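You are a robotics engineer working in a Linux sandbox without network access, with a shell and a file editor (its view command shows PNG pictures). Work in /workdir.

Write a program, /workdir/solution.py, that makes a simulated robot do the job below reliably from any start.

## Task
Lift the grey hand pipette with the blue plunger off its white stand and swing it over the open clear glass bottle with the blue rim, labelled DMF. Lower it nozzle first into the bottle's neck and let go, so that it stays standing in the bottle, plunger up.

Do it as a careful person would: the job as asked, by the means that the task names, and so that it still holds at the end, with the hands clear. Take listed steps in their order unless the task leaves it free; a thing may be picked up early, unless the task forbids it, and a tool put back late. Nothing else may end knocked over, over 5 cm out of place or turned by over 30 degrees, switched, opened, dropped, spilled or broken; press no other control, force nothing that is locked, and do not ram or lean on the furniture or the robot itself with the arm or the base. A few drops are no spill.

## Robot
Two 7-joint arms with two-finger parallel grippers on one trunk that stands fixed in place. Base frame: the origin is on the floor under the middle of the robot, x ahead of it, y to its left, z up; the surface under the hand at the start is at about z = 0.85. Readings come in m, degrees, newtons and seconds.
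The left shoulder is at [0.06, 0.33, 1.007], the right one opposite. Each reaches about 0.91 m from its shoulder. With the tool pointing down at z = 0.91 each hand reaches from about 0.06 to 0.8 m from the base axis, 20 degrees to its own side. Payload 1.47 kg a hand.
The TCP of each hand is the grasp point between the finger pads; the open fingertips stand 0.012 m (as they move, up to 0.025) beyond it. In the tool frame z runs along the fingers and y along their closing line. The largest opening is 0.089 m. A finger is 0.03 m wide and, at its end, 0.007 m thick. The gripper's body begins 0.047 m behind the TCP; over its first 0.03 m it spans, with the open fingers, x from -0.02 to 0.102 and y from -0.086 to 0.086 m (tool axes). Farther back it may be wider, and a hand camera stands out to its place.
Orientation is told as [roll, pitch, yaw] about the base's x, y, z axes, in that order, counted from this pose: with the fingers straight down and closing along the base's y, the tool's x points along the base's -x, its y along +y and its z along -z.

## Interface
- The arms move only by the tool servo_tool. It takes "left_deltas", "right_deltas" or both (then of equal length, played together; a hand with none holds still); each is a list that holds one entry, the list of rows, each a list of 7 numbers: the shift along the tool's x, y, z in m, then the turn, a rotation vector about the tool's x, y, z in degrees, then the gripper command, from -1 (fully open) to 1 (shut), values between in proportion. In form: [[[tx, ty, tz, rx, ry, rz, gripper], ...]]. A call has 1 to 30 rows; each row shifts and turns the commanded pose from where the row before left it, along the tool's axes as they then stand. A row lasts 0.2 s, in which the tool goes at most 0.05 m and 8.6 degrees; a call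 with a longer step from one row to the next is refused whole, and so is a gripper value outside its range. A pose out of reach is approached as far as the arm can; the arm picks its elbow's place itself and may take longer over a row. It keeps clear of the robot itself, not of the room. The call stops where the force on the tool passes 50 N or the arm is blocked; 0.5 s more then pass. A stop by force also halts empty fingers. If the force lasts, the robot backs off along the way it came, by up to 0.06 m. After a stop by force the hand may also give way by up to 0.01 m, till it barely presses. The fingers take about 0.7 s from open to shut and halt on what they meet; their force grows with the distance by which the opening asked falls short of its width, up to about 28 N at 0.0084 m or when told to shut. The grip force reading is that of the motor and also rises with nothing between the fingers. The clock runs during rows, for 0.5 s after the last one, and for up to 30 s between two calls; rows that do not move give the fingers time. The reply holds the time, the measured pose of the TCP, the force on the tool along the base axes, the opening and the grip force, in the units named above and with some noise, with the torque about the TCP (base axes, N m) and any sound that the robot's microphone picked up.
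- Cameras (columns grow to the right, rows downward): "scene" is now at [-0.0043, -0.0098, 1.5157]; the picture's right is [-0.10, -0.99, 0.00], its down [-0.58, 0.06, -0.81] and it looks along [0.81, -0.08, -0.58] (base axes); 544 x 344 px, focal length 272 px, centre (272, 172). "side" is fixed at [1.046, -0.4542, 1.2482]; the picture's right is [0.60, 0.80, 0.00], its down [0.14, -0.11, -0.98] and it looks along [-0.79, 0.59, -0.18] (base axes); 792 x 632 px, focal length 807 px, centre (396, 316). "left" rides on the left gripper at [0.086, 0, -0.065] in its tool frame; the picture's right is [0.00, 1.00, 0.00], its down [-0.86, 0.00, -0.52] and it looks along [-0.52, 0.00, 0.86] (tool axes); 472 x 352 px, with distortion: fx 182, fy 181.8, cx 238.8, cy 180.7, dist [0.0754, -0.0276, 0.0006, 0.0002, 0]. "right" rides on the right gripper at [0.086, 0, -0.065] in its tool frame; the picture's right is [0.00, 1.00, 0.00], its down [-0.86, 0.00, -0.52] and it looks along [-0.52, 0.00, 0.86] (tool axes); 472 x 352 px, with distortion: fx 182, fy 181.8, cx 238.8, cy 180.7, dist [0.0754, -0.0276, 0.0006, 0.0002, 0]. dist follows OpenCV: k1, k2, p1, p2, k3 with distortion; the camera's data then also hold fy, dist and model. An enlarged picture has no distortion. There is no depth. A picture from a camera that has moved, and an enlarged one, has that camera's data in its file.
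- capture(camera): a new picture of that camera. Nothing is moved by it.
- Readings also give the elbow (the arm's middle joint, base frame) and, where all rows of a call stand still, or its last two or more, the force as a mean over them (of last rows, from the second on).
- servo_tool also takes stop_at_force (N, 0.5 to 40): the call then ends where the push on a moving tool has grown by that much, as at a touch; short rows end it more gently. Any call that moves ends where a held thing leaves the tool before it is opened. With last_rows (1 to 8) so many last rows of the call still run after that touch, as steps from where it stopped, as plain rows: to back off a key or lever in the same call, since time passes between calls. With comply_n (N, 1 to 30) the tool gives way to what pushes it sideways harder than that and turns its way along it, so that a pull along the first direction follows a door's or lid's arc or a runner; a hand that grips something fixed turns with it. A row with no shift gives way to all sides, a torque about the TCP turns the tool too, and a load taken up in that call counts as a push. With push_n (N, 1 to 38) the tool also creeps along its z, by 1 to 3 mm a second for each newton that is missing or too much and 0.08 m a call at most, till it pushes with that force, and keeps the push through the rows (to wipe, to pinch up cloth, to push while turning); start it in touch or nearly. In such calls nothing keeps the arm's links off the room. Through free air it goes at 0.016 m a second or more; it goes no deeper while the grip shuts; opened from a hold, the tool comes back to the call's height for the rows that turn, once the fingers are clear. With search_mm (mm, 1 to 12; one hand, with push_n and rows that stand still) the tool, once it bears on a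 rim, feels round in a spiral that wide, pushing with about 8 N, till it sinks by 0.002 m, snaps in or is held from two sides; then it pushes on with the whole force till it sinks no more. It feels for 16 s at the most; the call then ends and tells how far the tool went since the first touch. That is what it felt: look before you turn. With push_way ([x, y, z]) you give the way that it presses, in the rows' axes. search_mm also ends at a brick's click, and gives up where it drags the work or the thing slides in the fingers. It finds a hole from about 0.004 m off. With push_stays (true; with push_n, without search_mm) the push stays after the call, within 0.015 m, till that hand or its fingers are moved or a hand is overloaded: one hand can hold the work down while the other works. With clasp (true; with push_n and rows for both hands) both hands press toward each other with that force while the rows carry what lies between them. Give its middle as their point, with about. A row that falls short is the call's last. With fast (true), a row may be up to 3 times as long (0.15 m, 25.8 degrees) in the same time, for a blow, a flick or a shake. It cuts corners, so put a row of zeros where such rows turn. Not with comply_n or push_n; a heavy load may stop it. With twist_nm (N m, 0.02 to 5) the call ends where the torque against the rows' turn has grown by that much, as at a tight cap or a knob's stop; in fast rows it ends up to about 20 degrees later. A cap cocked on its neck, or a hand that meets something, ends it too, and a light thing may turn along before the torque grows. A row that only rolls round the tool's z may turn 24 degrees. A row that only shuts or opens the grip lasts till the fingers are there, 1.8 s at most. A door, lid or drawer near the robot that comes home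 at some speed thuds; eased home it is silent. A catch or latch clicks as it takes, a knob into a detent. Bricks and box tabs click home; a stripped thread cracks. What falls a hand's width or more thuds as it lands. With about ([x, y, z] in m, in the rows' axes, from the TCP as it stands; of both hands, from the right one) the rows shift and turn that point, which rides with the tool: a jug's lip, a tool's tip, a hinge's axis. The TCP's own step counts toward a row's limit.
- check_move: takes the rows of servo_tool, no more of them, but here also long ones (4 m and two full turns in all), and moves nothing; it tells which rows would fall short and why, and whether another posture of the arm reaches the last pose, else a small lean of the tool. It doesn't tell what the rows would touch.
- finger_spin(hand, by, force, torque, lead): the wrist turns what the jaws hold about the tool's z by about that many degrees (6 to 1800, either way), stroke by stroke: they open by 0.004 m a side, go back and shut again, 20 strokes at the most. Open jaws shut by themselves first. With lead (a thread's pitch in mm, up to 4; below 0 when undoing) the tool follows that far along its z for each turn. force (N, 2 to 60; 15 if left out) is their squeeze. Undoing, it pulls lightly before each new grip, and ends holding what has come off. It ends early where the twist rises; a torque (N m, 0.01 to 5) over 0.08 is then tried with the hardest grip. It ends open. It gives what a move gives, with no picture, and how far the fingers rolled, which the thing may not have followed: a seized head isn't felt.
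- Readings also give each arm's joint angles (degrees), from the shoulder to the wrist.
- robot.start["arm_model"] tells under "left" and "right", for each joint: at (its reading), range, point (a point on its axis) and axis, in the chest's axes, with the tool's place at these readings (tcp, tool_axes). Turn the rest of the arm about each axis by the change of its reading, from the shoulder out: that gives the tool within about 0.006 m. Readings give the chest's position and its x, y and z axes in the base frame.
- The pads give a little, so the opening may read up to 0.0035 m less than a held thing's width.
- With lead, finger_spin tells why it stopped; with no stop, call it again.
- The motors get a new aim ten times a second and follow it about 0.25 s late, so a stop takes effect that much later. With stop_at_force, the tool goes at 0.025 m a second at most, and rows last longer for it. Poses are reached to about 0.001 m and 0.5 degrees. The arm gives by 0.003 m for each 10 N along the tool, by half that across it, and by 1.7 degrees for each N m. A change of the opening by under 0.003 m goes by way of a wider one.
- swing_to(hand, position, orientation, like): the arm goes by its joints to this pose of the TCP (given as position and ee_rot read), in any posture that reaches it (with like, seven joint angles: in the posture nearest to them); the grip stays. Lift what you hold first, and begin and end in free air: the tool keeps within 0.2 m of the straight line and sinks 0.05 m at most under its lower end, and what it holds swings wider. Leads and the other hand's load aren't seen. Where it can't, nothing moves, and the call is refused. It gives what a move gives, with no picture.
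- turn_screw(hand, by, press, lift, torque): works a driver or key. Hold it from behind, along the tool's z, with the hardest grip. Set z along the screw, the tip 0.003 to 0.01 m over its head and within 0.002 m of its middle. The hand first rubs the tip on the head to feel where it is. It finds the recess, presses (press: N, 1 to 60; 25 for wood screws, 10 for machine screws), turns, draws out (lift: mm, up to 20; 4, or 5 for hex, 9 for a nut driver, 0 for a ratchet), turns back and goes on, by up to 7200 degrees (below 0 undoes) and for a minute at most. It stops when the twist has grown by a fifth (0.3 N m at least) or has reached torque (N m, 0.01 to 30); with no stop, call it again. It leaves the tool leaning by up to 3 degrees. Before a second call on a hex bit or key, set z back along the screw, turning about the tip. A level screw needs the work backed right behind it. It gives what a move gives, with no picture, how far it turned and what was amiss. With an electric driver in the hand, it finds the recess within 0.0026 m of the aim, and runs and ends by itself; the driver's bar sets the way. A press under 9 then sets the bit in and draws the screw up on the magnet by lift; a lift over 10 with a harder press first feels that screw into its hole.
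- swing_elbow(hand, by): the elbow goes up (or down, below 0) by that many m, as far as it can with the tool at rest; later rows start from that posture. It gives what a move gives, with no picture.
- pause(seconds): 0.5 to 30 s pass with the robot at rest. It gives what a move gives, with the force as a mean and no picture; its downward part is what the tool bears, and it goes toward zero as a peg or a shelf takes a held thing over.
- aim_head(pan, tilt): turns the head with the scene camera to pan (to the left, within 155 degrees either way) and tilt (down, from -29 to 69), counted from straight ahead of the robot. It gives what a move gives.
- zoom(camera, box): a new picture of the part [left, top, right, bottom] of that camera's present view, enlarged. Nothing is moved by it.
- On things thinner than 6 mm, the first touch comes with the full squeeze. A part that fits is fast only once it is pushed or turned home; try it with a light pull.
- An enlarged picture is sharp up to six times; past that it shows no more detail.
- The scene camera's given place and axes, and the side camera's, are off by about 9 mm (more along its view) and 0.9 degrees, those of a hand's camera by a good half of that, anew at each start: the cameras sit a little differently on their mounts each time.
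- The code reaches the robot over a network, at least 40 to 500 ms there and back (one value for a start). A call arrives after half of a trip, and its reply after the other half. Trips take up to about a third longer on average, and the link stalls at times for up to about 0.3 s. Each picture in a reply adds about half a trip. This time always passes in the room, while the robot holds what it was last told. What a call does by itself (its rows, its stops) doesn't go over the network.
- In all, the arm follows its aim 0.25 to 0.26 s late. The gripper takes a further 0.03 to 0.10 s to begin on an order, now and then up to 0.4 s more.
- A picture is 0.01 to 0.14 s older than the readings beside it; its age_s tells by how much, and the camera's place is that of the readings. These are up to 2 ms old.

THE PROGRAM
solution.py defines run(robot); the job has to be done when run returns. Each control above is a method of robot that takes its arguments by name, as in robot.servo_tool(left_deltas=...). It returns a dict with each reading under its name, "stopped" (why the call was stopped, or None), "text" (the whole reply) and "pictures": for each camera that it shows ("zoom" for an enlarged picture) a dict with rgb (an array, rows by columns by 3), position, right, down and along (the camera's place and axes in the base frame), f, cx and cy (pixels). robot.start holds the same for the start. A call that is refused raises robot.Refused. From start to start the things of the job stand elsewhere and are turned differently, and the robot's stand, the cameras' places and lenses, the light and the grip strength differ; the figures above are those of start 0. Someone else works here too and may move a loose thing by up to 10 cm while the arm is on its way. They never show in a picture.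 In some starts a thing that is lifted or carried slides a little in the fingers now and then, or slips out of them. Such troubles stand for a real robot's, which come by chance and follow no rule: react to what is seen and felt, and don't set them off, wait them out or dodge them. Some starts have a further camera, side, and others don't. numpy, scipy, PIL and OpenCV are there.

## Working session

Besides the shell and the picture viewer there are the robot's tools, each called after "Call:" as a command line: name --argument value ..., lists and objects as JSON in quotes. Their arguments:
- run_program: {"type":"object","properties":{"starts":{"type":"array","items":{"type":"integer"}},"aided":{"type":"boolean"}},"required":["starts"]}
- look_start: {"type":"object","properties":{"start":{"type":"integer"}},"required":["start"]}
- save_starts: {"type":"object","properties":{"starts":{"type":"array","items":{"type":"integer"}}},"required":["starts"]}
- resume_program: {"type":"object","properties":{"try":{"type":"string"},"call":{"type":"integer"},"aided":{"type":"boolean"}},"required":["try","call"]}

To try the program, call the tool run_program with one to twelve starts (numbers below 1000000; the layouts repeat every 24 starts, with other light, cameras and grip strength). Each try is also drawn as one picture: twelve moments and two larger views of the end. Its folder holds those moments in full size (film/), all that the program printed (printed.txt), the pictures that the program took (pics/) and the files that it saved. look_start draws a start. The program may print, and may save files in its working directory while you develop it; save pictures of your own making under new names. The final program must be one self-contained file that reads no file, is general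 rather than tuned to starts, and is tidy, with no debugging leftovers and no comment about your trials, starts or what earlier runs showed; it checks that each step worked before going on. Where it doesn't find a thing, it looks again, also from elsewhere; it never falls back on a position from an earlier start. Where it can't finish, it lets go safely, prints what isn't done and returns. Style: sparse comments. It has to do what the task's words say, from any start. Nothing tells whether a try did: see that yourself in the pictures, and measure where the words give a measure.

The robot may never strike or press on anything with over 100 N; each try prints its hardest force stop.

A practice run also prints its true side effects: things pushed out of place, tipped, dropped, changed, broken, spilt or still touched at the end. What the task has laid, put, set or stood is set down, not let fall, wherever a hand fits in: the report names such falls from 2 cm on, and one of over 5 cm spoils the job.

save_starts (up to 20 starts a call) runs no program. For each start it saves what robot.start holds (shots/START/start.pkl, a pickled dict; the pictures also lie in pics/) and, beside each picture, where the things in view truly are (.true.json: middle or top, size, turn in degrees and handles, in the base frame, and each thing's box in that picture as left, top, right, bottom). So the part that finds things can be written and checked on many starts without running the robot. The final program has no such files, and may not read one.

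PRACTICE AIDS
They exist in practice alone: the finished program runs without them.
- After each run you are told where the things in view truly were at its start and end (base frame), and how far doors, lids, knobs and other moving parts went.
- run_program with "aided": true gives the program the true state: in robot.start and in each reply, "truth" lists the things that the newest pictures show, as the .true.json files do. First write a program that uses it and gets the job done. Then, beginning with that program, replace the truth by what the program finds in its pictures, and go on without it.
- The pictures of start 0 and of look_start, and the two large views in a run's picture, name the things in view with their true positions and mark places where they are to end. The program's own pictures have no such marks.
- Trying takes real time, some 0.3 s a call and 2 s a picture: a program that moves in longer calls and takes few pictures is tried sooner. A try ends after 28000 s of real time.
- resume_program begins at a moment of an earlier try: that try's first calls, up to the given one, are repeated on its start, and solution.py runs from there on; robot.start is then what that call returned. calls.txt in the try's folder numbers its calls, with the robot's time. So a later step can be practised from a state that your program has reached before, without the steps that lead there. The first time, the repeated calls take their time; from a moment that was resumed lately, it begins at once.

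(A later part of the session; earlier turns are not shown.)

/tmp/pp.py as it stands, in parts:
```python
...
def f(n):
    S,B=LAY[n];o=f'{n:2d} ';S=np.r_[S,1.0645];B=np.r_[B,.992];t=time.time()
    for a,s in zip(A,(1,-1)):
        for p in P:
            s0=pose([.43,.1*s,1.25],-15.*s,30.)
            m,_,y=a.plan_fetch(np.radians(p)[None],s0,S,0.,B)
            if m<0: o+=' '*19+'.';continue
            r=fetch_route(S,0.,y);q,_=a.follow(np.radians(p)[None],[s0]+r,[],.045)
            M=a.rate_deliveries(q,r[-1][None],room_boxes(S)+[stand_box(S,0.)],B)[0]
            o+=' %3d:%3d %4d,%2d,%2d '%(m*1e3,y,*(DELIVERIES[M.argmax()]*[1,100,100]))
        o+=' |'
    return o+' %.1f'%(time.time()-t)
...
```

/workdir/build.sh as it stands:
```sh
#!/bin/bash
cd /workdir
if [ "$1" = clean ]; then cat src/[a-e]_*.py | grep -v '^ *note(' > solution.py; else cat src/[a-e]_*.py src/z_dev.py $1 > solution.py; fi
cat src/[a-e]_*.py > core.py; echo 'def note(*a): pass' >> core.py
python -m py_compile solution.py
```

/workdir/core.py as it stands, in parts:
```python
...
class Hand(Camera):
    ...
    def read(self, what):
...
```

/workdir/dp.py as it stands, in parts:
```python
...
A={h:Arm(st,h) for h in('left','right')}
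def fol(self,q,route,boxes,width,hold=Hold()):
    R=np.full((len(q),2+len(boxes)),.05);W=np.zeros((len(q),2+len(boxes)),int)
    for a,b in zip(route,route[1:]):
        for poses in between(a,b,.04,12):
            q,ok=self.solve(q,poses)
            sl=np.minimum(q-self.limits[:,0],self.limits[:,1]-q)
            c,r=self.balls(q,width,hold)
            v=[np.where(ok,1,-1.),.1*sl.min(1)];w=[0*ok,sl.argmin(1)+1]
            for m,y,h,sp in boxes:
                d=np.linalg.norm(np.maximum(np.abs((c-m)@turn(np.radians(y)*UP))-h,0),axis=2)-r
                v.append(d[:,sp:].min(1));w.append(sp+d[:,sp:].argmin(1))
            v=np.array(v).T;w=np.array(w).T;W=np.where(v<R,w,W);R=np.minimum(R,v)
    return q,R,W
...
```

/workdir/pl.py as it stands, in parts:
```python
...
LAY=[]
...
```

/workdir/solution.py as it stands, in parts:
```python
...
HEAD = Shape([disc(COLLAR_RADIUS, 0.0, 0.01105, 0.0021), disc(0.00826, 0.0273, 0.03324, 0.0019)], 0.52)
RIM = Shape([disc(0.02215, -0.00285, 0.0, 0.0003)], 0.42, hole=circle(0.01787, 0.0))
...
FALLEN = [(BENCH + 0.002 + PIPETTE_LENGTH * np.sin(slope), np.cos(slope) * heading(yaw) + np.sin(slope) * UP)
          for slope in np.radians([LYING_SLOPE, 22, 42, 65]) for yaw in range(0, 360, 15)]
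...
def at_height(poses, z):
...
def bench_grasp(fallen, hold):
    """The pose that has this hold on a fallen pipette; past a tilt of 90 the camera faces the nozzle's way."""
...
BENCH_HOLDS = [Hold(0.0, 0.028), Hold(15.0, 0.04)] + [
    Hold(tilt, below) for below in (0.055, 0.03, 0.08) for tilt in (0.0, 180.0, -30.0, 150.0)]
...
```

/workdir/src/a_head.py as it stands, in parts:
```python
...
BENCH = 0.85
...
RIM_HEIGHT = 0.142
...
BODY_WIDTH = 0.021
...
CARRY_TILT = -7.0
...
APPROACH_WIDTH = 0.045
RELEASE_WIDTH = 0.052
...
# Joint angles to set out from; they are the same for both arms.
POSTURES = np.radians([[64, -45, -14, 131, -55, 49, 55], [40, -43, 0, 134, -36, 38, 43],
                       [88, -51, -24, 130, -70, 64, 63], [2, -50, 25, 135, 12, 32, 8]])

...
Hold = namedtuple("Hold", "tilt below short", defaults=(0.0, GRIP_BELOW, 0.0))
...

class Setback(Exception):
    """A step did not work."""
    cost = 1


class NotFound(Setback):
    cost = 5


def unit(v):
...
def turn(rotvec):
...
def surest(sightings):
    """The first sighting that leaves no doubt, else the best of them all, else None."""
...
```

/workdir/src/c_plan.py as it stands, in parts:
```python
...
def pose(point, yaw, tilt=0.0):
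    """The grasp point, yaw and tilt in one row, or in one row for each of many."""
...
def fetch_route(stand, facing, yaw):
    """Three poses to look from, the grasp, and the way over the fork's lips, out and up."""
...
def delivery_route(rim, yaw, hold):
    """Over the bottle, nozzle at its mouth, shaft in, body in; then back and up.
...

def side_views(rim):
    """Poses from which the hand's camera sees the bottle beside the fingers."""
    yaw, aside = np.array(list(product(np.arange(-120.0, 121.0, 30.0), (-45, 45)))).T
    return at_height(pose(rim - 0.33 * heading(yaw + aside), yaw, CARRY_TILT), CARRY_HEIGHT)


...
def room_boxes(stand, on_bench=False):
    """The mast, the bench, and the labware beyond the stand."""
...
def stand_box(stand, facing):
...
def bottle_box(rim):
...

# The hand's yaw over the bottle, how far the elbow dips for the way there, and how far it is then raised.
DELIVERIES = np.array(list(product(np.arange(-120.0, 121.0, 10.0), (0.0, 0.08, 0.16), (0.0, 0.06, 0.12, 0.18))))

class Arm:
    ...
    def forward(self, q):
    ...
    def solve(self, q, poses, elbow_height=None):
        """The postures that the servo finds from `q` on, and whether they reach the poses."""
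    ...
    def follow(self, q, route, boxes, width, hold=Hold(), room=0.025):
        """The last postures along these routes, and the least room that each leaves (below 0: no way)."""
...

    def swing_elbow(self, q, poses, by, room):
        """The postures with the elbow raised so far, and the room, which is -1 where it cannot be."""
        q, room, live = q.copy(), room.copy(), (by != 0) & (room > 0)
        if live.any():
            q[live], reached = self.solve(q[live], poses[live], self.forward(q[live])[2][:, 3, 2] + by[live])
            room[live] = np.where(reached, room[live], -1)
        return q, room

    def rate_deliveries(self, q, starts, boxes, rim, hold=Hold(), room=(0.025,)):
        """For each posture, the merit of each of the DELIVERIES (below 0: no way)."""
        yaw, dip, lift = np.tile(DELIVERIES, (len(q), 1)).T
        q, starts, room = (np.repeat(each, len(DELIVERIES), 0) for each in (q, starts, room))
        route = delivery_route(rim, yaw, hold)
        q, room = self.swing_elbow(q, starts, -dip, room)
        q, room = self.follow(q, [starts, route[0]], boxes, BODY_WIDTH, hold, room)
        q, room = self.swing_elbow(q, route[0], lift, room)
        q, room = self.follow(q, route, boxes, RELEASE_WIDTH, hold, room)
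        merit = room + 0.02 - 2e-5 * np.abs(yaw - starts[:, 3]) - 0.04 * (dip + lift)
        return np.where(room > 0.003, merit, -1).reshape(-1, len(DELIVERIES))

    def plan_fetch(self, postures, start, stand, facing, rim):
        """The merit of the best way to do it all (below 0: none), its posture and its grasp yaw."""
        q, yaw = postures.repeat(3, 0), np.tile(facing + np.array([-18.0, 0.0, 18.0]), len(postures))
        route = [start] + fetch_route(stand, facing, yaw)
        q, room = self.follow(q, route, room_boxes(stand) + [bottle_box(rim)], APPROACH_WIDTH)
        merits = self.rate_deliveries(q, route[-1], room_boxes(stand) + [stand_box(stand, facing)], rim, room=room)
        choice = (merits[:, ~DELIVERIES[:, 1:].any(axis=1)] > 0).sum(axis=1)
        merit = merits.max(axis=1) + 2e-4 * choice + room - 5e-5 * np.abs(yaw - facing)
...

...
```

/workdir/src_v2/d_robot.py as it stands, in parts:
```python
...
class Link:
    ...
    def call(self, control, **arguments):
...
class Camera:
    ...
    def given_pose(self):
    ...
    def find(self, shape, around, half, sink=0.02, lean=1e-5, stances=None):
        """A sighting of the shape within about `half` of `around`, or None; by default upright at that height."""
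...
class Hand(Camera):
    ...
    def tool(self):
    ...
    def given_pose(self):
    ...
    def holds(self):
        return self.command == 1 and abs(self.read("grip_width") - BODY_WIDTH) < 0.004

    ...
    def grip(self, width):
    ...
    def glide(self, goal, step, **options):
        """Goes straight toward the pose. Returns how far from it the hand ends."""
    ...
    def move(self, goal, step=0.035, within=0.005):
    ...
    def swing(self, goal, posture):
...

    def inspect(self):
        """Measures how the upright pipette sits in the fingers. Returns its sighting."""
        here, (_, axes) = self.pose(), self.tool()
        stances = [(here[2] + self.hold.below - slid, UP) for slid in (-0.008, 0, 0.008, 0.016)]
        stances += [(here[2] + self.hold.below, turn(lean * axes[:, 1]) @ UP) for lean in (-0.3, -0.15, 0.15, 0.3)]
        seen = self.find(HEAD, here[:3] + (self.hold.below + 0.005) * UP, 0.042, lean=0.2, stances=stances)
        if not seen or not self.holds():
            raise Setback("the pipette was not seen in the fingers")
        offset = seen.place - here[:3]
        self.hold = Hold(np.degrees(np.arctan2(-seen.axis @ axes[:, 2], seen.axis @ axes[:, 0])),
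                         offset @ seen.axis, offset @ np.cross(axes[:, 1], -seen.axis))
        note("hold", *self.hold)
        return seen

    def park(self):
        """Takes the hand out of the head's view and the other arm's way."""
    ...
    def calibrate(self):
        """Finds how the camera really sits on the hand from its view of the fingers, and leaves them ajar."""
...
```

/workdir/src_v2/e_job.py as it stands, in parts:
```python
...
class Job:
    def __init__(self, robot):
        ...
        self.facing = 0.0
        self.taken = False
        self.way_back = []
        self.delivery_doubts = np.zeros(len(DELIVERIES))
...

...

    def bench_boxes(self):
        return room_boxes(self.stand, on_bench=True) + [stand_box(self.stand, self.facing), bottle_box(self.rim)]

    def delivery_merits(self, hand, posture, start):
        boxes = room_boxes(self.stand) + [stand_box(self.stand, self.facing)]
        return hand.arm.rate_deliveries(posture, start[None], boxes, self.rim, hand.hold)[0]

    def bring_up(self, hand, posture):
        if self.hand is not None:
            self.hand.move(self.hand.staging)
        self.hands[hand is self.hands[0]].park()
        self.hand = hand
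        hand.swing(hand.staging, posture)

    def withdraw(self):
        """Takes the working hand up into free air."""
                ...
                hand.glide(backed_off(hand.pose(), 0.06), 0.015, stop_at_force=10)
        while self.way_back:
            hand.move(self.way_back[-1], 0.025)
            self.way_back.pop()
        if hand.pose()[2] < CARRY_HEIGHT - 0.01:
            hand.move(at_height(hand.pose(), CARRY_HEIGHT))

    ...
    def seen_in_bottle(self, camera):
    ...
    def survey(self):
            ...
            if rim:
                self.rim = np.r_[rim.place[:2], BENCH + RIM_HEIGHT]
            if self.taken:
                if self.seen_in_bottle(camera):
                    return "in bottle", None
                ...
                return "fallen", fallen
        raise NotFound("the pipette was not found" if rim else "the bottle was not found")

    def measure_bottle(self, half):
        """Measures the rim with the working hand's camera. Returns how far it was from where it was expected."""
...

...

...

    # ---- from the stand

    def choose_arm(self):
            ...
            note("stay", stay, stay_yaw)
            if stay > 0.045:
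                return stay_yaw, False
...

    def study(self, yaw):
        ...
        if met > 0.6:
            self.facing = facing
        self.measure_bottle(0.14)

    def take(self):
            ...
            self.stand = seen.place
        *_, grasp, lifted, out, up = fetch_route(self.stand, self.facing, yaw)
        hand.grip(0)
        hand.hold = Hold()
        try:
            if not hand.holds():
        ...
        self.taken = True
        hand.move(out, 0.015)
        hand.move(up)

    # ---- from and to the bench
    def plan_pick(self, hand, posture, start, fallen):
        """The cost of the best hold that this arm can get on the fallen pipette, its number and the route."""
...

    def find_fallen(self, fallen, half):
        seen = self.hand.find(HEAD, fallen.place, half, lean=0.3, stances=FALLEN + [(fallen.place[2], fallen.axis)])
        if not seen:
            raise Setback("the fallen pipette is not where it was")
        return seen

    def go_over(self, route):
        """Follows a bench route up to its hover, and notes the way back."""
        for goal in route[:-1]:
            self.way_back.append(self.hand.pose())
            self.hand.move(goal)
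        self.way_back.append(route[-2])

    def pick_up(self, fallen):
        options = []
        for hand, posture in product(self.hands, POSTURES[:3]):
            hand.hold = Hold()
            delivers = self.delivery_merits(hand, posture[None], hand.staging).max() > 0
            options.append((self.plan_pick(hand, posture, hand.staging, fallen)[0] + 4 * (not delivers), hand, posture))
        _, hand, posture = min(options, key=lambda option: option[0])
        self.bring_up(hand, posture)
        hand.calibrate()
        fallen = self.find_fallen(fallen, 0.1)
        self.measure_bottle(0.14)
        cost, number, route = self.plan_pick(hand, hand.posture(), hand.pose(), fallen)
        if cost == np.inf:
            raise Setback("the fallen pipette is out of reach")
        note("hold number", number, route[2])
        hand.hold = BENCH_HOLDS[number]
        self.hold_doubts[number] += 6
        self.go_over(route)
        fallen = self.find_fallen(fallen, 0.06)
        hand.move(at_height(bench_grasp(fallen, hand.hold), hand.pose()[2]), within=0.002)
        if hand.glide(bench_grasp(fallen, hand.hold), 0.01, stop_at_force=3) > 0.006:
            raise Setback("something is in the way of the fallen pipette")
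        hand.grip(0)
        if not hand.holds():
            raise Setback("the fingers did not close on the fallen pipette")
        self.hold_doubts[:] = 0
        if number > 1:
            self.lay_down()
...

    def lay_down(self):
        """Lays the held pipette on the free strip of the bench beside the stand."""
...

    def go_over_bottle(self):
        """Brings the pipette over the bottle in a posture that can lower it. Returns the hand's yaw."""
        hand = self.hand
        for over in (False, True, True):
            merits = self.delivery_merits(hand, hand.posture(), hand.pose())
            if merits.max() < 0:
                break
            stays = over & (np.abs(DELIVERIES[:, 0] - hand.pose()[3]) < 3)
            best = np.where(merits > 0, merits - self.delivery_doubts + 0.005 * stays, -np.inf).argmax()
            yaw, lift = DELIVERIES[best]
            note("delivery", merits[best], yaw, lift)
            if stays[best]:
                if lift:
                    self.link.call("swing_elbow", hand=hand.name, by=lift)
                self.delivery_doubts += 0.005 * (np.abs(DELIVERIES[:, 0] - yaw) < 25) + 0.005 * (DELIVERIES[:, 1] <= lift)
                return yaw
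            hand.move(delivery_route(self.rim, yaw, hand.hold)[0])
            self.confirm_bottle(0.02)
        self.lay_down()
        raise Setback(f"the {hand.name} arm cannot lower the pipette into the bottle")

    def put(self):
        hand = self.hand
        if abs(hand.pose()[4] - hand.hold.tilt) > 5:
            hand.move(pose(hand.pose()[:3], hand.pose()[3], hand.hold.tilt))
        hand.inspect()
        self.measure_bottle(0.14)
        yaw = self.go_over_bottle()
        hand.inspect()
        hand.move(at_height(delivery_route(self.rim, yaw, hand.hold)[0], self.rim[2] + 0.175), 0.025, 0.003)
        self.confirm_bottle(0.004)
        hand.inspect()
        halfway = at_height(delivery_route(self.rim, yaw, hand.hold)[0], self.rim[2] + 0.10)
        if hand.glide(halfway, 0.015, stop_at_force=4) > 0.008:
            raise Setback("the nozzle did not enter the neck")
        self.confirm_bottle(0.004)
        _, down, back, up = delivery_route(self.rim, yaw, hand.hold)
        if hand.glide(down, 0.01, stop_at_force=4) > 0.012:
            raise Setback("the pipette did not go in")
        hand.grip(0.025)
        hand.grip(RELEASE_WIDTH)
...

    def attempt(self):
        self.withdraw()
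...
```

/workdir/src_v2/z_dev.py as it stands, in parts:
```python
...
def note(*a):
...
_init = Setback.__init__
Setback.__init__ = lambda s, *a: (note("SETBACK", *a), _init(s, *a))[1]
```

```bash
cd /workdir && sed -i 's/c,r=self.balls(q,width,hold)/c,r=self.balls(q,width,np.broadcast_to(hold,(len(q),3)))/' dp.py && cat > /tmp/d2.py <<'EOF'
import sys; sys.path.insert(0,'/workdir')
from dp import *
n=int(sys.argv[1]);S,B=LAY[n];S=np.r_[S,1.0645];B=np.r_[B,.992]
for h,s,Ps,ys in(('left',1,POSTURES[[1]],[-80,-90]),('right',-1,POSTURES[[2]],[80,90])):
    a=A[h]
    for P in Ps:
        route=[pose([.43,.1*s,1.25],-15.*s,30.)[None]]+fetch_route(S,0.,np.array([-18.*s]))
        q,R,W=fol(a,P[None],route,room_boxes(S)+[bottle_box(B)],.045)
        print(h,np.degrees(P[0]),'fetch',R[0],W[0],np.degrees(q[0]).round(),a.forward(q)[2][0,3])
        y,dip,lift=np.array(list(product(np.array(ys,float),(0.08,.16,.22),(0.06,.12,.18)))).T
        r=delivery_route(B,y,Hold());bx=room_boxes(S)+[stand_box(S,0.)]
        q=q.repeat(len(y),0);s0=route[-1].repeat(len(y),0)
        q,ok0=a.solve(q,s0,a.forward(q)[2][:,3,2]-dip)
        q,R0,W0=fol(a,q,[s0,r[0]],bx,.05);q1=q
        q,ok=a.solve(q,r[0],a.forward(q)[2][:,3,2]+lift)
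        q,R,W=fol(a,q,r[:5],bx,.05)
        for k in range(len(y)): print('   ',y[k],dip[k],lift[k],int(ok0[k]),int(ok[k]),R0[k].min().round(3),W0[k][R0[k].argmin()],np.degrees(q1[k]).round().astype(int),R[k][[0,1,4,5]],W[k][[1,4,5]],np.degrees(q[k]).round().astype(int))
EOF
python /tmp/d2.py 13
```

```text
left 40.0 fetch [0.05 0.05 0.05 0.05 0.05 0.05] [0 0 0 0 0 0] [   0.   -7.   53.  114. -120.   42.  131.] [0.053 0.288 1.302]
    -80.0 0.08 0.06 1 0 -1.0 0 [  12   78  155   20 -251  -58  122] [-1.    -0.172  0.008  0.002] [ 5 18 13] [   8   94  162   27 -269  -69  116]
    -80.0 0.08 0.12 1 0 -1.0 0 [  12   78  155   20 -251  -58  122] [-1.    -0.172  0.008  0.002] [ 5 18 13] [   8   94  162   27 -269  -69  116]
    -80.0 0.08 0.18 1 0 -1.0 0 [  12   78  155   20 -251  -58  122] [-1.    -0.172  0.008  0.002] [ 5 18 13] [   8   94  162   27 -269  -69  116]
    -80.0 0.16 0.06 1 0 -0.155 7 [-117  -46  108   80 -219   88  264] [ 0.05  -0.147  0.011  0.02 ] [ 5 18 13] [-159  -32  175   93 -259   65  236]
    -80.0 0.16 0.12 1 0 -0.155 7 [-117  -46  108   80 -219   88  264] [ 0.05  -0.152  0.011  0.02 ] [ 5 18 13] [-165  -32  182   92 -262   62  235]
    -80.0 0.16 0.18 1 0 -0.155 7 [-117  -46  108   80 -219   88  264] [ 0.05  -0.152  0.011  0.02 ] [ 5 18 13] [-165  -32  182   92 -262   62  235]
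    -80.0 0.22 0.06 1 1 -0.227 7 [-114  -73   80   82 -187   98  283] [ 0.05  -0.162  0.011  0.02 ] [ 7 18 13] [-112  -69   98   97 -212  104  257]
    -80.0 0.22 0.12 1 1 -0.227 7 [-114  -73   80   82 -187   98  283] [ 0.05  -0.139  0.011  0.02 ] [ 7 18 13] [-124  -45  125   94 -237   87  243]
    -80.0 0.22 0.18 1 0 -0.227 7 [-114  -73   80   82 -187   98  283] [ 0.05  -0.151  0.011  0.02 ] [ 5 18 13] [-164  -32  182   92 -262   63  235]
    -90.0 0.08 0.06 1 0 -1.0 0 [ -16   54   70   65 -310   47  264] [ 0.05  -0.161  0.011  0.029] [ 5 18 13] [  18   41   -6   79 -267   76  241]
    -90.0 0.08 0.12 1 0 -1.0 0 [ -16   54   70   65 -310   47  264] [ 0.05  -0.165  0.011  0.029] [ 5 18 13] [  15   41   -1   79 -270   74  241]
    -90.0 0.08 0.18 1 0 -1.0 0 [ -16   54   70   65 -310   47  264] [ 0.05  -0.165  0.011  0.029] [ 5 18 13] [  15   41   -1   79 -270   74  241]
    -90.0 0.16 0.06 1 0 -0.163 7 [-130  -51  114   66 -218   97  268] [ 0.05  -0.153  0.011  0.029] [ 5 18 13] [-157  -42  166   79 -263   80  242]
    -90.0 0.16 0.12 1 0 -0.163 7 [-130  -51  114   66 -218   97  268] [ 0.05  -0.153  0.011  0.029] [ 5 18 13] [-157  -42  166   79 -263   80  242]
    -90.0 0.16 0.18 1 0 -0.163 7 [-130  -51  114   66 -218   97  268] [ 0.05  -0.153  0.011  0.029] [ 5 18 13] [-157  -42  166   79 -263   80  242]
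    -90.0 0.22 0.06 1 1 -0.224 7 [-126  -71   86   68 -186  104  283] [ 0.05  -0.16  -0.001  0.029] [ 7 22 13] [-126  -64  109   82 -222  108  254]
    -90.0 0.22 0.12 1 0 -0.224 7 [-126  -71   86   68 -186  104  283] [ 0.05  -0.161  0.011  0.029] [ 5 18 13] [-162  -41  174   79 -267   76  241]
    -90.0 0.22 0.18 1 0 -0.224 7 [-126  -71   86   68 -186  104  283] [ 0.05  -0.153  0.011  0.029] [ 5 18 13] [-156  -42  166   79 -263   80  242]
right 88.0 fetch [0.05  0.004 0.05  0.05  0.05  0.05 ] [0 5 0 0 0 0] [  92.  -62.  -46.  146. -140.   51.   99.] [ 0.104 -0.571  1.176]
    80.0 0.08 0.06 1 0 -1.0 0 [ 166  -62 -137   28 -123  -74   95] [-1.    -0.008 -0.017  0.012] [ 3 21 14] [ 170  -69 -179   38  -99  -86   73]
    80.0 0.08 0.12 1 0 -1.0 0 [ 166  -62 -137   28 -123  -74   95] [-1.    -0.009 -0.017  0.012] [ 3 21 14] [ 170  -69 -179   38  -98  -87   73]
    80.0 0.08 0.18 1 0 -1.0 0 [ 166  -62 -137   28 -123  -74   95] [-1.    -0.009 -0.017  0.012] [ 3 21 14] [ 170  -69 -179   38  -98  -87   73]
    80.0 0.16 0.06 1 1 -0.014 27 [ 140 -104  -52   90  -46   48  -45] [ 0.05   0.029 -0.026  0.012] [ 2 22 14] [118 -97 -82 102 -28  44 -67]
    80.0 0.16 0.12 1 1 -0.014 27 [ 140 -104  -52   90  -46   48  -45] [ 0.05   0.05  -0.002  0.012] [ 0 22 14] [116 -81 -91 103  -1  40 -85]
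    80.0 0.16 0.18 1 1 -0.014 27 [ 140 -104  -52   90  -46   48  -45] [0.05  0.05  0.011 0.012] [ 0 18 14] [ 118  -65  -99  103   25   44 -101]
    80.0 0.22 0.06 1 1 -0.052 30 [ 144 -109  -45   90  -55   52  -41] [ 0.05   0.02  -0.033  0.012] [ 2 22 14] [ 119 -103  -78  102  -36   47  -62]
    80.0 0.22 0.12 1 1 -0.052 30 [ 144 -109  -45   90  -55   52  -41] [ 0.05   0.047 -0.009  0.012] [ 2 22 14] [117 -86 -88 103  -9  41 -79]
    80.0 0.22 0.18 1 1 -0.052 30 [ 144 -109  -45   90  -55   52  -41] [0.05  0.05  0.011 0.012] [ 0 18 14] [117 -70 -96 103  18  42 -96]
    90.0 0.08 0.06 1 0 -1.0 0 [ 169  -65 -143   22 -119  -79   97] [-1.    -0.022 -0.027 -0.006] [ 3 21 12] [ 175  -68 -188   41  -92  -94   69]
    90.0 0.08 0.12 1 0 -1.0 0 [ 169  -65 -143   22 -119  -79   97] [-1.    -0.023 -0.011 -0.011] [ 3 21 12] [ 173  -83 -188   10  -90  -95   85]
    90.0 0.08 0.18 1 0 -1.0 0 [ 169  -65 -143   22 -119  -79   97] [-1.    -0.023 -0.011 -0.011] [ 3 21 12] [ 173  -83 -188   10  -90  -95   85]
    90.0 0.16 0.06 1 1 -0.018 27 [ 146 -101  -48   76  -38   62  -52] [ 0.05   0.035 -0.04   0.023] [ 2 22 12] [126 -94 -82  86 -18  60 -76]
    90.0 0.16 0.12 1 1 -0.018 27 [ 146 -101  -48   76  -38   62  -52] [ 0.05   0.05  -0.021  0.023] [ 0 22 12] [125 -77 -96  87   7  59 -91]
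    90.0 0.16 0.18 1 1 -0.018 27 [ 146 -101  -48   76  -38   62  -52] [0.05  0.05  0.003 0.023] [ 0 22 12] [ 130  -60 -113   85   33   65 -105]
    90.0 0.22 0.06 1 1 -0.052 30 [ 149 -104  -42   76  -45   65  -49] [ 0.05   0.029 -0.04   0.023] [ 2 22 12] [127 -98 -78  86 -24  62 -73]
    90.0 0.22 0.12 1 1 -0.052 30 [ 149 -104  -42   76  -45   65  -49] [ 0.05   0.05  -0.025  0.023] [ 0 22 12] [125 -80 -93  87   2  59 -88]
    90.0 0.22 0.18 1 1 -0.052 30 [ 149 -104  -42   76  -45   65  -49] [ 0.05   0.05  -0.002  0.023] [ 0 22 12] [ 129  -63 -109   86   27   63 -103]
```

```bash
cd /workdir && python - <<'EOF'
def sub(f,a,b):
    s=open(f).read(); assert s.count(a)==1,(f,a,s.count(a)); open(f,'w').write(s.replace(a,b))
f='src/c_plan.py'
s=open(f).read()
a=s.index('    def swing_elbow('); b=s.index('    def plan_fetch')
s=s[:a]+'''    def rate_deliveries(self, q, starts, boxes, rim, hold=Hold(), room=(0.025,)):
        """For each posture, the merit of each of the DELIVERIES (below 0: no way)."""
        yaw, nod, lift = np.tile(DELIVERIES, (len(q), 1)).T
        q, starts, room = (np.repeat(each, len(DELIVERIES), 0) for each in (q, starts, room))
        route = delivery_route(rim, yaw, hold)
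        q, room = self.follow(q, [starts, midway(starts, route[0], nod), route[0]], boxes, BODY_WIDTH, hold, room)
        q, raised = self.solve(q, route[0], self.forward(q)[2][:, 3, 2] + lift)
        q, room = self.follow(q, route, boxes, RELEASE_WIDTH, hold, np.where(raised, room, -1))
        merit = room + 0.025 - 2e-5 * np.abs(yaw - starts[:, 3]) - 4e-4 * nod - 0.04 * lift
        return np.where(room > 0.003, merit, -1).reshape(-1, len(DELIVERIES))

'''+s[b:]
open(f,'w').write(s)
sub(f,'''# The hand's yaw over the bottle, how far the elbow dips for the way there, and how far it is then raised.
DELIVERIES = np.array(list(product(np.arange(-120.0, 121.0, 10.0), (0.0, 0.08, 0.16), (0.0, 0.06, 0.12, 0.18))))''','''# The hand's yaw over the bottle, how far it nods on the way there to spare the wrist a twist,
# and how far the elbow is then raised.
DELIVERIES = np.array(list(product(np.arange(-120.0, 121.0, 10.0), (0.0, 25.0, 45.0), (0.0, 0.06, 0.12))))''')
sub(f,'''def side_views(rim):''','''def midway(start, goal, nod):
    middle = (start + goal) / 2
    middle[..., 4] += nod
    return middle


def side_views(rim):''')
EOF
./build.sh; sed -i 's/\[1,100,100\]/[1,1,100]/' /tmp/pp.py
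OMP_NUM_THREADS=1 python /tmp/pp.py 4 13 17 6 2 16 18 19
```

```text
 4   40:  0 -100,45, 0   34:  0  -90,45, 0   40:  0 -100,45, 0                    . |  35:-18   80,45, 6   35:-18   80,45, 6   21:  0   80,45,12                    . | 6.8
13   44:  0  -70,25, 6   44:  0  -80,25,12   41:  0  -80,45, 0                    . |  35:-18   80,45,12   37:-18   80,45, 6   29:-18   80,45,12                    . | 6.8
17   41:  0  -60,45, 0   38:  0  -70,45, 6   41:  0  -60,45, 0                    . |  59:-18  -60, 0, 0   55:-18  -50, 0, 0   59:-18  -60, 0, 0                    . | 6.1
 6   41:  0  -50,45, 0   41:  0  -60,45, 0   41:  0  -50,45, 0                    . |  60:  0  -40, 0, 0   59:-18  -40, 0, 0   60:  0  -40, 0, 0                    . | 5.9
 2   61:  0    0, 0, 0   61:  0    0, 0, 0   60:-18    0, 0, 0                    . |                   .                   .                   .                   . | 4.1
16   60:  0  -30, 0, 0   60:  0  -30, 0, 0   44:-18  -60,25,12                    . |  53:-18  -40, 0, 0   55:-18  -40, 0, 0   52:-18  -40, 0, 0                    . | 6.1
18   55:  0  -20, 0, 0   55:  0  -20, 0, 0   55:  0  -20, 0, 0                    . |  60:-18  -30, 0, 0   54:-18  -20, 0, 0   60:-18  -30, 0, 0                    . | 5.3
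19   59:  0  -20, 0, 0   59:  0  -20, 0, 0   42:  0  -40,45, 0                    . |  60:-18  -30, 0, 0   60:-18  -30, 0, 0   60:-18  -30, 0, 0                    . | 5.9
```

```bash
cd /workdir && python - <<'EOF'
def sub(f,a,b):
    s=open(f).read(); assert s.count(a)==1,(f,a,s.count(a)); open(f,'w').write(s.replace(a,b))
def cut(f,a,b,new):
    s=open(f).read(); i=s.index(a); j=s.index(b,i); open(f,'w').write(s[:i]+new+s[j:])
f='src/a_head.py'
sub(f,'''POSTURES = np.radians([[64, -45, -14, 131, -55, 49, 55], [40, -43, 0, 134, -36, 38, 43],
                       [88, -51, -24, 130, -70, 64, 63], [2, -50, 25, 135, 12, 32, 8]])''','''POSTURES = np.radians([[64, -45, -14, 131, -55, 49, 55], [40, -43, 0, 134, -36, 38, 43],
                       [88, -51, -24, 130, -70, 64, 63]])''')
sub(f,'''class Setback(Exception):
    """A step did not work."""
    cost = 1


class NotFound(Setback):
    cost = 5
''','''class Setback(Exception):
    """A step did not work; `cost` is how much of the robot's patience that uses up."""

    def __init__(self, what, cost=1):
        super().__init__(what)
        self.cost = cost
''')
f='src/d_robot.py'
sub(f,'abs(self.read("grip_width") - BODY_WIDTH) < 0.004','0.004 < self.read("grip_width") < BODY_WIDTH + 0.005')
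cut(f,'    def inspect(self):','        if not seen or not self.holds','''    def inspect(self):
        """Measures how the pipette sits in the fingers. Returns its sighting."""
        here, (_, axes) = self.pose(), self.tool()
        up, across, ahead = (axes @ turn([0, np.radians(self.hold.tilt), 0])).T
        collar = here[:3] + self.hold.below * up + self.hold.short * ahead
        stances = [(collar[2] - slid, turn(lean * across) @ up)
                   for slid in (-0.008, 0, 0.008, 0.016) for lean in (-0.2, 0, 0.2)]
        seen = surest(self.find(HEAD, collar + 0.005 * up, half, lean=0.2, stances=stances) for half in (0.042, 0.07))
''')
sub(f,'np.cross(axes[:, 1], -seen.axis)','np.cross(seen.axis, across)')
f='src/e_job.py'
sub(f,'''        self.taken = False
''','''        self.taken = self.rim_measured = False
        self.bearings = {}
''')
sub(f,'''    def bench_boxes(self):
        return room_boxes(self.stand, on_bench=True) + [stand_box(self.stand, self.facing), bottle_box(self.rim)]

    def delivery_merits(self, hand, posture, start):
        boxes = room_boxes(self.stand) + [stand_box(self.stand, self.facing)]
        return hand.arm.rate_deliveries(posture, start[None], boxes, self.rim, hand.hold)[0]

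    def bring_up(self, hand, posture):
        if self.hand is not None:
            self.hand.move(self.hand.staging)
        self.hands[hand is self.hands[0]].park()
        self.hand = hand
        hand.swing(hand.staging, posture)
''','''    def idle_hand(self):
        return self.hands[self.hand is self.hands[0]]

    def carry_boxes(self):
        return room_boxes(self.stand) + [stand_box(self.stand, self.facing)]

    def bench_boxes(self):
        return room_boxes(self.stand, on_bench=True) + [stand_box(self.stand, self.facing), bottle_box(self.rim)]

    def delivery_merits(self, hand, posture, start):
        return hand.arm.rate_deliveries(posture, start[None], self.carry_boxes(), self.rim, hand.hold)[0]

    def bring_up(self, hand, posture):
        if self.hand is not None:
            self.hand.move(self.hand.staging)
        self.hand = hand
        self.idle_hand().park()
        if self.rim is not None:
            self.watch_bottle()
        hand.swing(hand.staging, posture)

    def leave_trail(self):
        self.way_back.append(self.hand.pose())

    def retrace(self):
        while self.way_back:
            self.hand.move(self.way_back[-1], 0.025)
            self.way_back.pop()
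''')
sub(f,'''        while self.way_back:
            hand.move(self.way_back[-1], 0.025)
            self.way_back.pop()
        if hand.pose()''','''        self.retrace()
        if hand.pose()''')
sub(f,'''        raise NotFound("the pipette was not found" if rim else "the bottle was not found")''','''        raise Setback("the pipette was not found" if rim else "the bottle was not found", cost=5)''')
sub(f,'''            if rim:
                self.rim = np.r_[rim.place[:2], BENCH + RIM_HEIGHT]
''','''            if rim:
                self.rim, self.rim_measured = np.r_[rim.place[:2], BENCH + RIM_HEIGHT], False
''')
cut(f,'    def measure_bottle(self, half):','    # ---- from the stand','''    def measure_bottle(self):
        """Measures the rim with the working hand's camera, from where it is or else from beside the bottle."""
        hand, views = self.hand, side_views(self.rim)
        for tries_left in range(4, -1, -1):
            seen = hand.find(RIM, self.rim, 0.14, sink=0.002)
            if seen and seen.met > 0.7:
                self.rim, self.rim_measured = seen.place, True
                self.retrace()
                return
            here = hand.pose()
            _, room = hand.arm.follow(hand.posture().repeat(len(views), 0), [here, views],
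                                      self.carry_boxes(), APPROACH_WIDTH, hand.hold)
            views = views[room > 0.01]
            if not len(views) or not tries_left:
                break
            nearest = np.linalg.norm((views - here) * [1, 1, 1, 0.003, 0], axis=1).argmin()
            self.leave_trail()
            hand.move(views[nearest])
            views = np.delete(views, nearest, 0)
        raise Setback("the bottle was not seen", cost=3)

    def watch_bottle(self):
        """Whether the cameras that stand still see the bottle where they last saw it."""
        stayed = True
        for camera in (self.head, self.idle_hand()):
            seen = camera.find(RIM, self.rim, 0.14)
            if seen:
                eye = camera.given_pose()[0]
                before, within = self.bearings.get(camera, (unit(self.rim - eye), 0.05))
                self.bearings[camera] = unit(seen.place - eye), 0.0025
                stayed &= np.linalg.norm(unit(seen.place - eye) - before) < within
                note("watch", camera.name, np.linalg.norm(unit(seen.place - eye) - before) * 1e3, within)
        return stayed

''')
sub(f,'if stay > 0.045:','if stay > 0.055:')
sub(f,'''            self.facing = facing
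        self.measure_bottle(0.14)''','''            self.facing = facing
        self.measure_bottle()''')
sub(f,'''        *_, grasp, lifted, out, up = fetch_route(self.stand, self.facing, yaw)
        hand.grip(0)
        hand.hold = Hold()
''','''        grasp, lifted, out, tipped, up = fetch_route(self.stand, self.facing, yaw)[3:]
        hand.grip(0)
        hand.hold = Hold()
''')
sub(f,'''        hand.move(out, 0.015)
        hand.move(up)''','''        hand.move(out, 0.015)
        hand.move(tipped)
        hand.move(up)''')
cut(f,'    def find_fallen(self, fallen, half):','    def lay_down','''    def find_fallen(self, fallen, half):
        return self.hand.find(HEAD, fallen.place, half, lean=0.3, stances=FALLEN + [(fallen.place[2], fallen.axis)])

    def go_over(self, route):
        """Follows a bench route up to its hover."""
        for goal in route[:-1]:
            self.leave_trail()
            self.hand.move(goal)
        self.leave_trail()

    def pick_up(self, fallen):
        options = []
        for hand, posture in product(self.hands, POSTURES):
            hand.hold = Hold()
            delivers = self.delivery_merits(hand, posture[None], hand.staging).max() > 0
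            cost = self.plan_pick(hand, posture, hand.staging, fallen)[0]
            options.append((cost + 4 * (not delivers), hand, posture))
        _, hand, posture = min(options, key=lambda option: option[0])
        self.bring_up(hand, posture)
        hand.calibrate()
        self.measure_bottle()
        fallen = self.find_fallen(fallen, 0.1) or fallen
        cost, number, route = self.plan_pick(hand, hand.posture(), hand.pose(), fallen)
        if cost == np.inf:
            raise Setback("the fallen pipette is out of reach", cost=5)
        note("hold number", number, route[2])
        hand.hold = BENCH_HOLDS[number]
        self.hold_doubts += [6 * (abs(hold.below - hand.hold.below) < 0.015) for hold in BENCH_HOLDS]
        self.go_over(route)
        for half in (0.1, 0.06):
            fallen = self.find_fallen(fallen, half)
            if not fallen:
                raise Setback("the fallen pipette is not where it was", cost=2)
            hand.move(at_height(bench_grasp(fallen, hand.hold), route[-2][2]), within=0.002)
        if hand.glide(bench_grasp(fallen, hand.hold), 0.01, stop_at_force=2.5) > 0.006:
            raise Setback("something is in the way of the fallen pipette", cost=3)
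        hand.grip(0)
        if not hand.holds():
            raise Setback("the fingers did not close on the fallen pipette", cost=2)
        self.hold_doubts[:] = 0
        if number > 1:
            self.lay_down()
            raise Setback("the pipette had to be laid down for a better hold")
        self.withdraw()

''')
sub(f,'''        while self.way_back:
            hand.move(self.way_back.pop(), 0.025)
''','''        self.retrace()
''')
cut(f,'    def go_over_bottle(self):','    def attempt','''    def go_over_bottle(self):
        """Brings the pipette over the bottle in a posture that can lower it. Returns the hand's yaw."""
        hand = self.hand
        for over in (False, True, True):
            merits = self.delivery_merits(hand, hand.posture(), hand.pose())
            if merits.max() < 0:
                break
            stays = over & (np.abs(DELIVERIES[:, 0] - hand.pose()[3]) < 3)
            best = np.where(merits > 0, merits - self.delivery_doubts + 0.005 * stays, -np.inf).argmax()
            yaw, nod, lift = DELIVERIES[best]
            note("delivery", merits[best], yaw, nod, lift)
            if stays[best]:
                if lift:
                    self.link.call("swing_elbow", hand=hand.name, by=lift)
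                self.delivery_doubts += 0.003 * (np.abs(DELIVERIES[:, 0] - yaw) < 25)
                self.delivery_doubts += 0.003 * (DELIVERIES[:, 2] <= lift)
                return yaw
            goal = delivery_route(self.rim, yaw, hand.hold)[0]
            if nod:
                hand.move(midway(hand.pose(), goal, nod))
            hand.move(goal)
            hand.inspect()
        self.lay_down()
        raise Setback(f"the {hand.name} arm cannot lower the pipette into the bottle")

    def lower(self, yaw):
        hand = self.hand
        self.leave_trail()
        hand.move(delivery_route(self.rim, yaw, hand.hold)[1], 0.025, 0.002)
        if not self.watch_bottle():
            raise Setback("the bottle is not where it was")
        for stage in (2, 3):
            seen = hand.inspect()
            note("aim", np.cross(self.rim - seen.place, seen.axis) * 1e3)
            if np.linalg.norm(np.cross(self.rim - seen.place, seen.axis)) > 0.007:
                raise Setback("the pipette does not point into the neck")
            self.leave_trail()
            off = hand.glide(delivery_route(self.rim, yaw, hand.hold)[stage], 0.012, stop_at_force=4)
            if off > 0.01 or not hand.holds():
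                raise Setback("the pipette did not go into the neck")
        self.way_back.clear()

    def put(self):
        hand = self.hand
        if abs(hand.pose()[4] - CARRY_TILT) > 10:
            hand.move(pose(hand.pose()[:3], hand.pose()[3], CARRY_TILT))
        hand.inspect()
        if not self.rim_measured:
            self.measure_bottle()
        self.rim_measured = False
        yaw = self.go_over_bottle()
        self.lower(yaw)
        hand.grip(hand.read("grip_width") + 0.004)
        hand.grip(RELEASE_WIDTH)
        back, up = delivery_route(self.rim, yaw, hand.hold)[4:]
        hand.move(back, 0.012)
        stands = self.seen_in_bottle(hand)
        hand.move(up)
        if not stands:
            raise Setback("the pipette was not seen standing in the bottle")

''')
sub('src/z_dev.py','Setback.__init__ = lambda s, *a: (note("SETBACK", *a), _init(s, *a))[1]','Setback.__init__ = lambda s, *a, **k: (note("SETBACK", *a), _init(s, *a, **k))[1]')
EOF
./build.sh; python -m pyflakes solution.py 2>&1 | head; grep -h "w0.00[0-8]" runs/012_*/log.txt | awk '{print $NF, $(NF-1), $(NF-2)}' | head -5
```

```text
python3.13: No module named pyflakes
0.1 w0.0089 0.3]
0.1 w0.0089 0.2]
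0.0 w0.0089 0.6]
heard=thud 3.3 w0.0002
0.0 w0.0079 0.1]
```

Call:
run_program --starts '[25,4]'

```text
start 25: the program ran to its end; ended at 65 s after 61 calls; force stops 0; side effects: none; picture: runs/019_start25/film.png
truly, at the start (base frame, m): hand pipette middle [0.5, -0.07, 0.985], turned -90.0 degrees; glass bottle middle [0.561, 0.291, 0.921], turned 88.0 degrees; pipette plunger middle [0.5, -0.07, 1.096], slid to -0.0 (shut 0.0, open 0.014); pipette stand middle [0.5, -0.07, 0.959], turned -90.0 degrees
truly, at the end (base frame, m): hand pipette middle [0.559, 0.291, 0.945], turned -52.0 degrees; glass bottle middle [0.561, 0.291, 0.921], turned 88.0 degrees; pipette plunger middle [0.579, 0.29, 1.054], slid to -0.0 (shut 0.0, open 0.014); glass vial middle [0.67, 0.253, 0.943], turned -75.0 degrees; glass vial middle [0.67, 0.27, 0.943], turned -62.0 degrees; glass vial middle [0.67, 0.237, 0.943], turned -88.0 degrees; glass vial middle [0.67, 0.286, 0.943], turned -99.0 degrees; glass vial middle [0.67, 0.221, 0.943], turned -101.0 degrees; glass vial middle [0.67, 0.302, 0.943], turned -86.0 degrees; glass vial middle [0.67, 0.205, 0.943], turned -64.0 degrees; glass vial middle [0.67, 0.318, 0.943], turned -73.0 degrees; glass vial middle [0.67, 0.189, 0.943], turned -77.0 degrees; glass vial middle [0.67, 0.334, 0.943], turned -110.0 degrees; glass vial middle [0.691, 0.253, 0.943], turned -72.0 degrees; glass vial middle [0.691, 0.27, 0.943], turned -109.0 degrees; glass vial middle [0.691, 0.237, 0.943], turned -85.0 degrees
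truly, parts that move: pipette plunger slides from 0 (shut) to 14 (open) mm: -0 at the start, -0 to -0 on the way, -0 at the end; tip drawer slides from 0 (shut) to 380 (open) mm: 0 at the start, 0 to 0 on the way, 0 at the end
Done: the pipette stands in the bottle.

start 4: the program ran to its end; ended at 91 s after 58 calls; force stops 0; side effects: none; picture: runs/019_start4/film.png
truly, at the start (base frame, m): hand pipette middle [0.55, -0.12, 0.985], turned -90.0 degrees; glass bottle middle [0.659, -0.132, 0.921], turned -2.0 degrees; pipette plunger middle [0.55, -0.12, 1.096], slid to -0.0 (shut 0.0, open 0.014); pipette stand middle [0.55, -0.12, 0.959], turned -90.0 degrees
truly, at the end (base frame, m): hand pipette middle [0.66, -0.13, 0.946], turned 170.0 degrees; glass bottle middle [0.659, -0.132, 0.921], turned -2.0 degrees; pipette plunger middle [0.662, -0.149, 1.054], slid to -0.0 (shut 0.0, open 0.014); pipette stand middle [0.55, -0.12, 0.959], turned -90.0 degrees; sample pot cap middle [0.669, 0.054, 0.901], turned -90.0 degrees; sample pot middle [0.669, 0.054, 0.877], turned -90.0 degrees; vial rack middle [0.751, 0.215, 0.93], turned -90.0 degrees; used pipette tip middle [0.617, 0.143, 0.853], turned -160.0 degrees; bottle cap middle [0.875, -0.012, 0.862], turned -90.0 degrees; tube cap middle [0.7, -0.416, 0.964], turned 175.0 degrees
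truly, parts that move: pipette plunger slides from 0 (shut) to 14 (open) mm: -0 at the start, -0 to -0 on the way, -0 at the end; tip drawer slides from 0 (shut) to 380 (open) mm: 0 at the start, 0 to 0 on the way, 0 at the end
Done: the pipette stands in the bottle.
```

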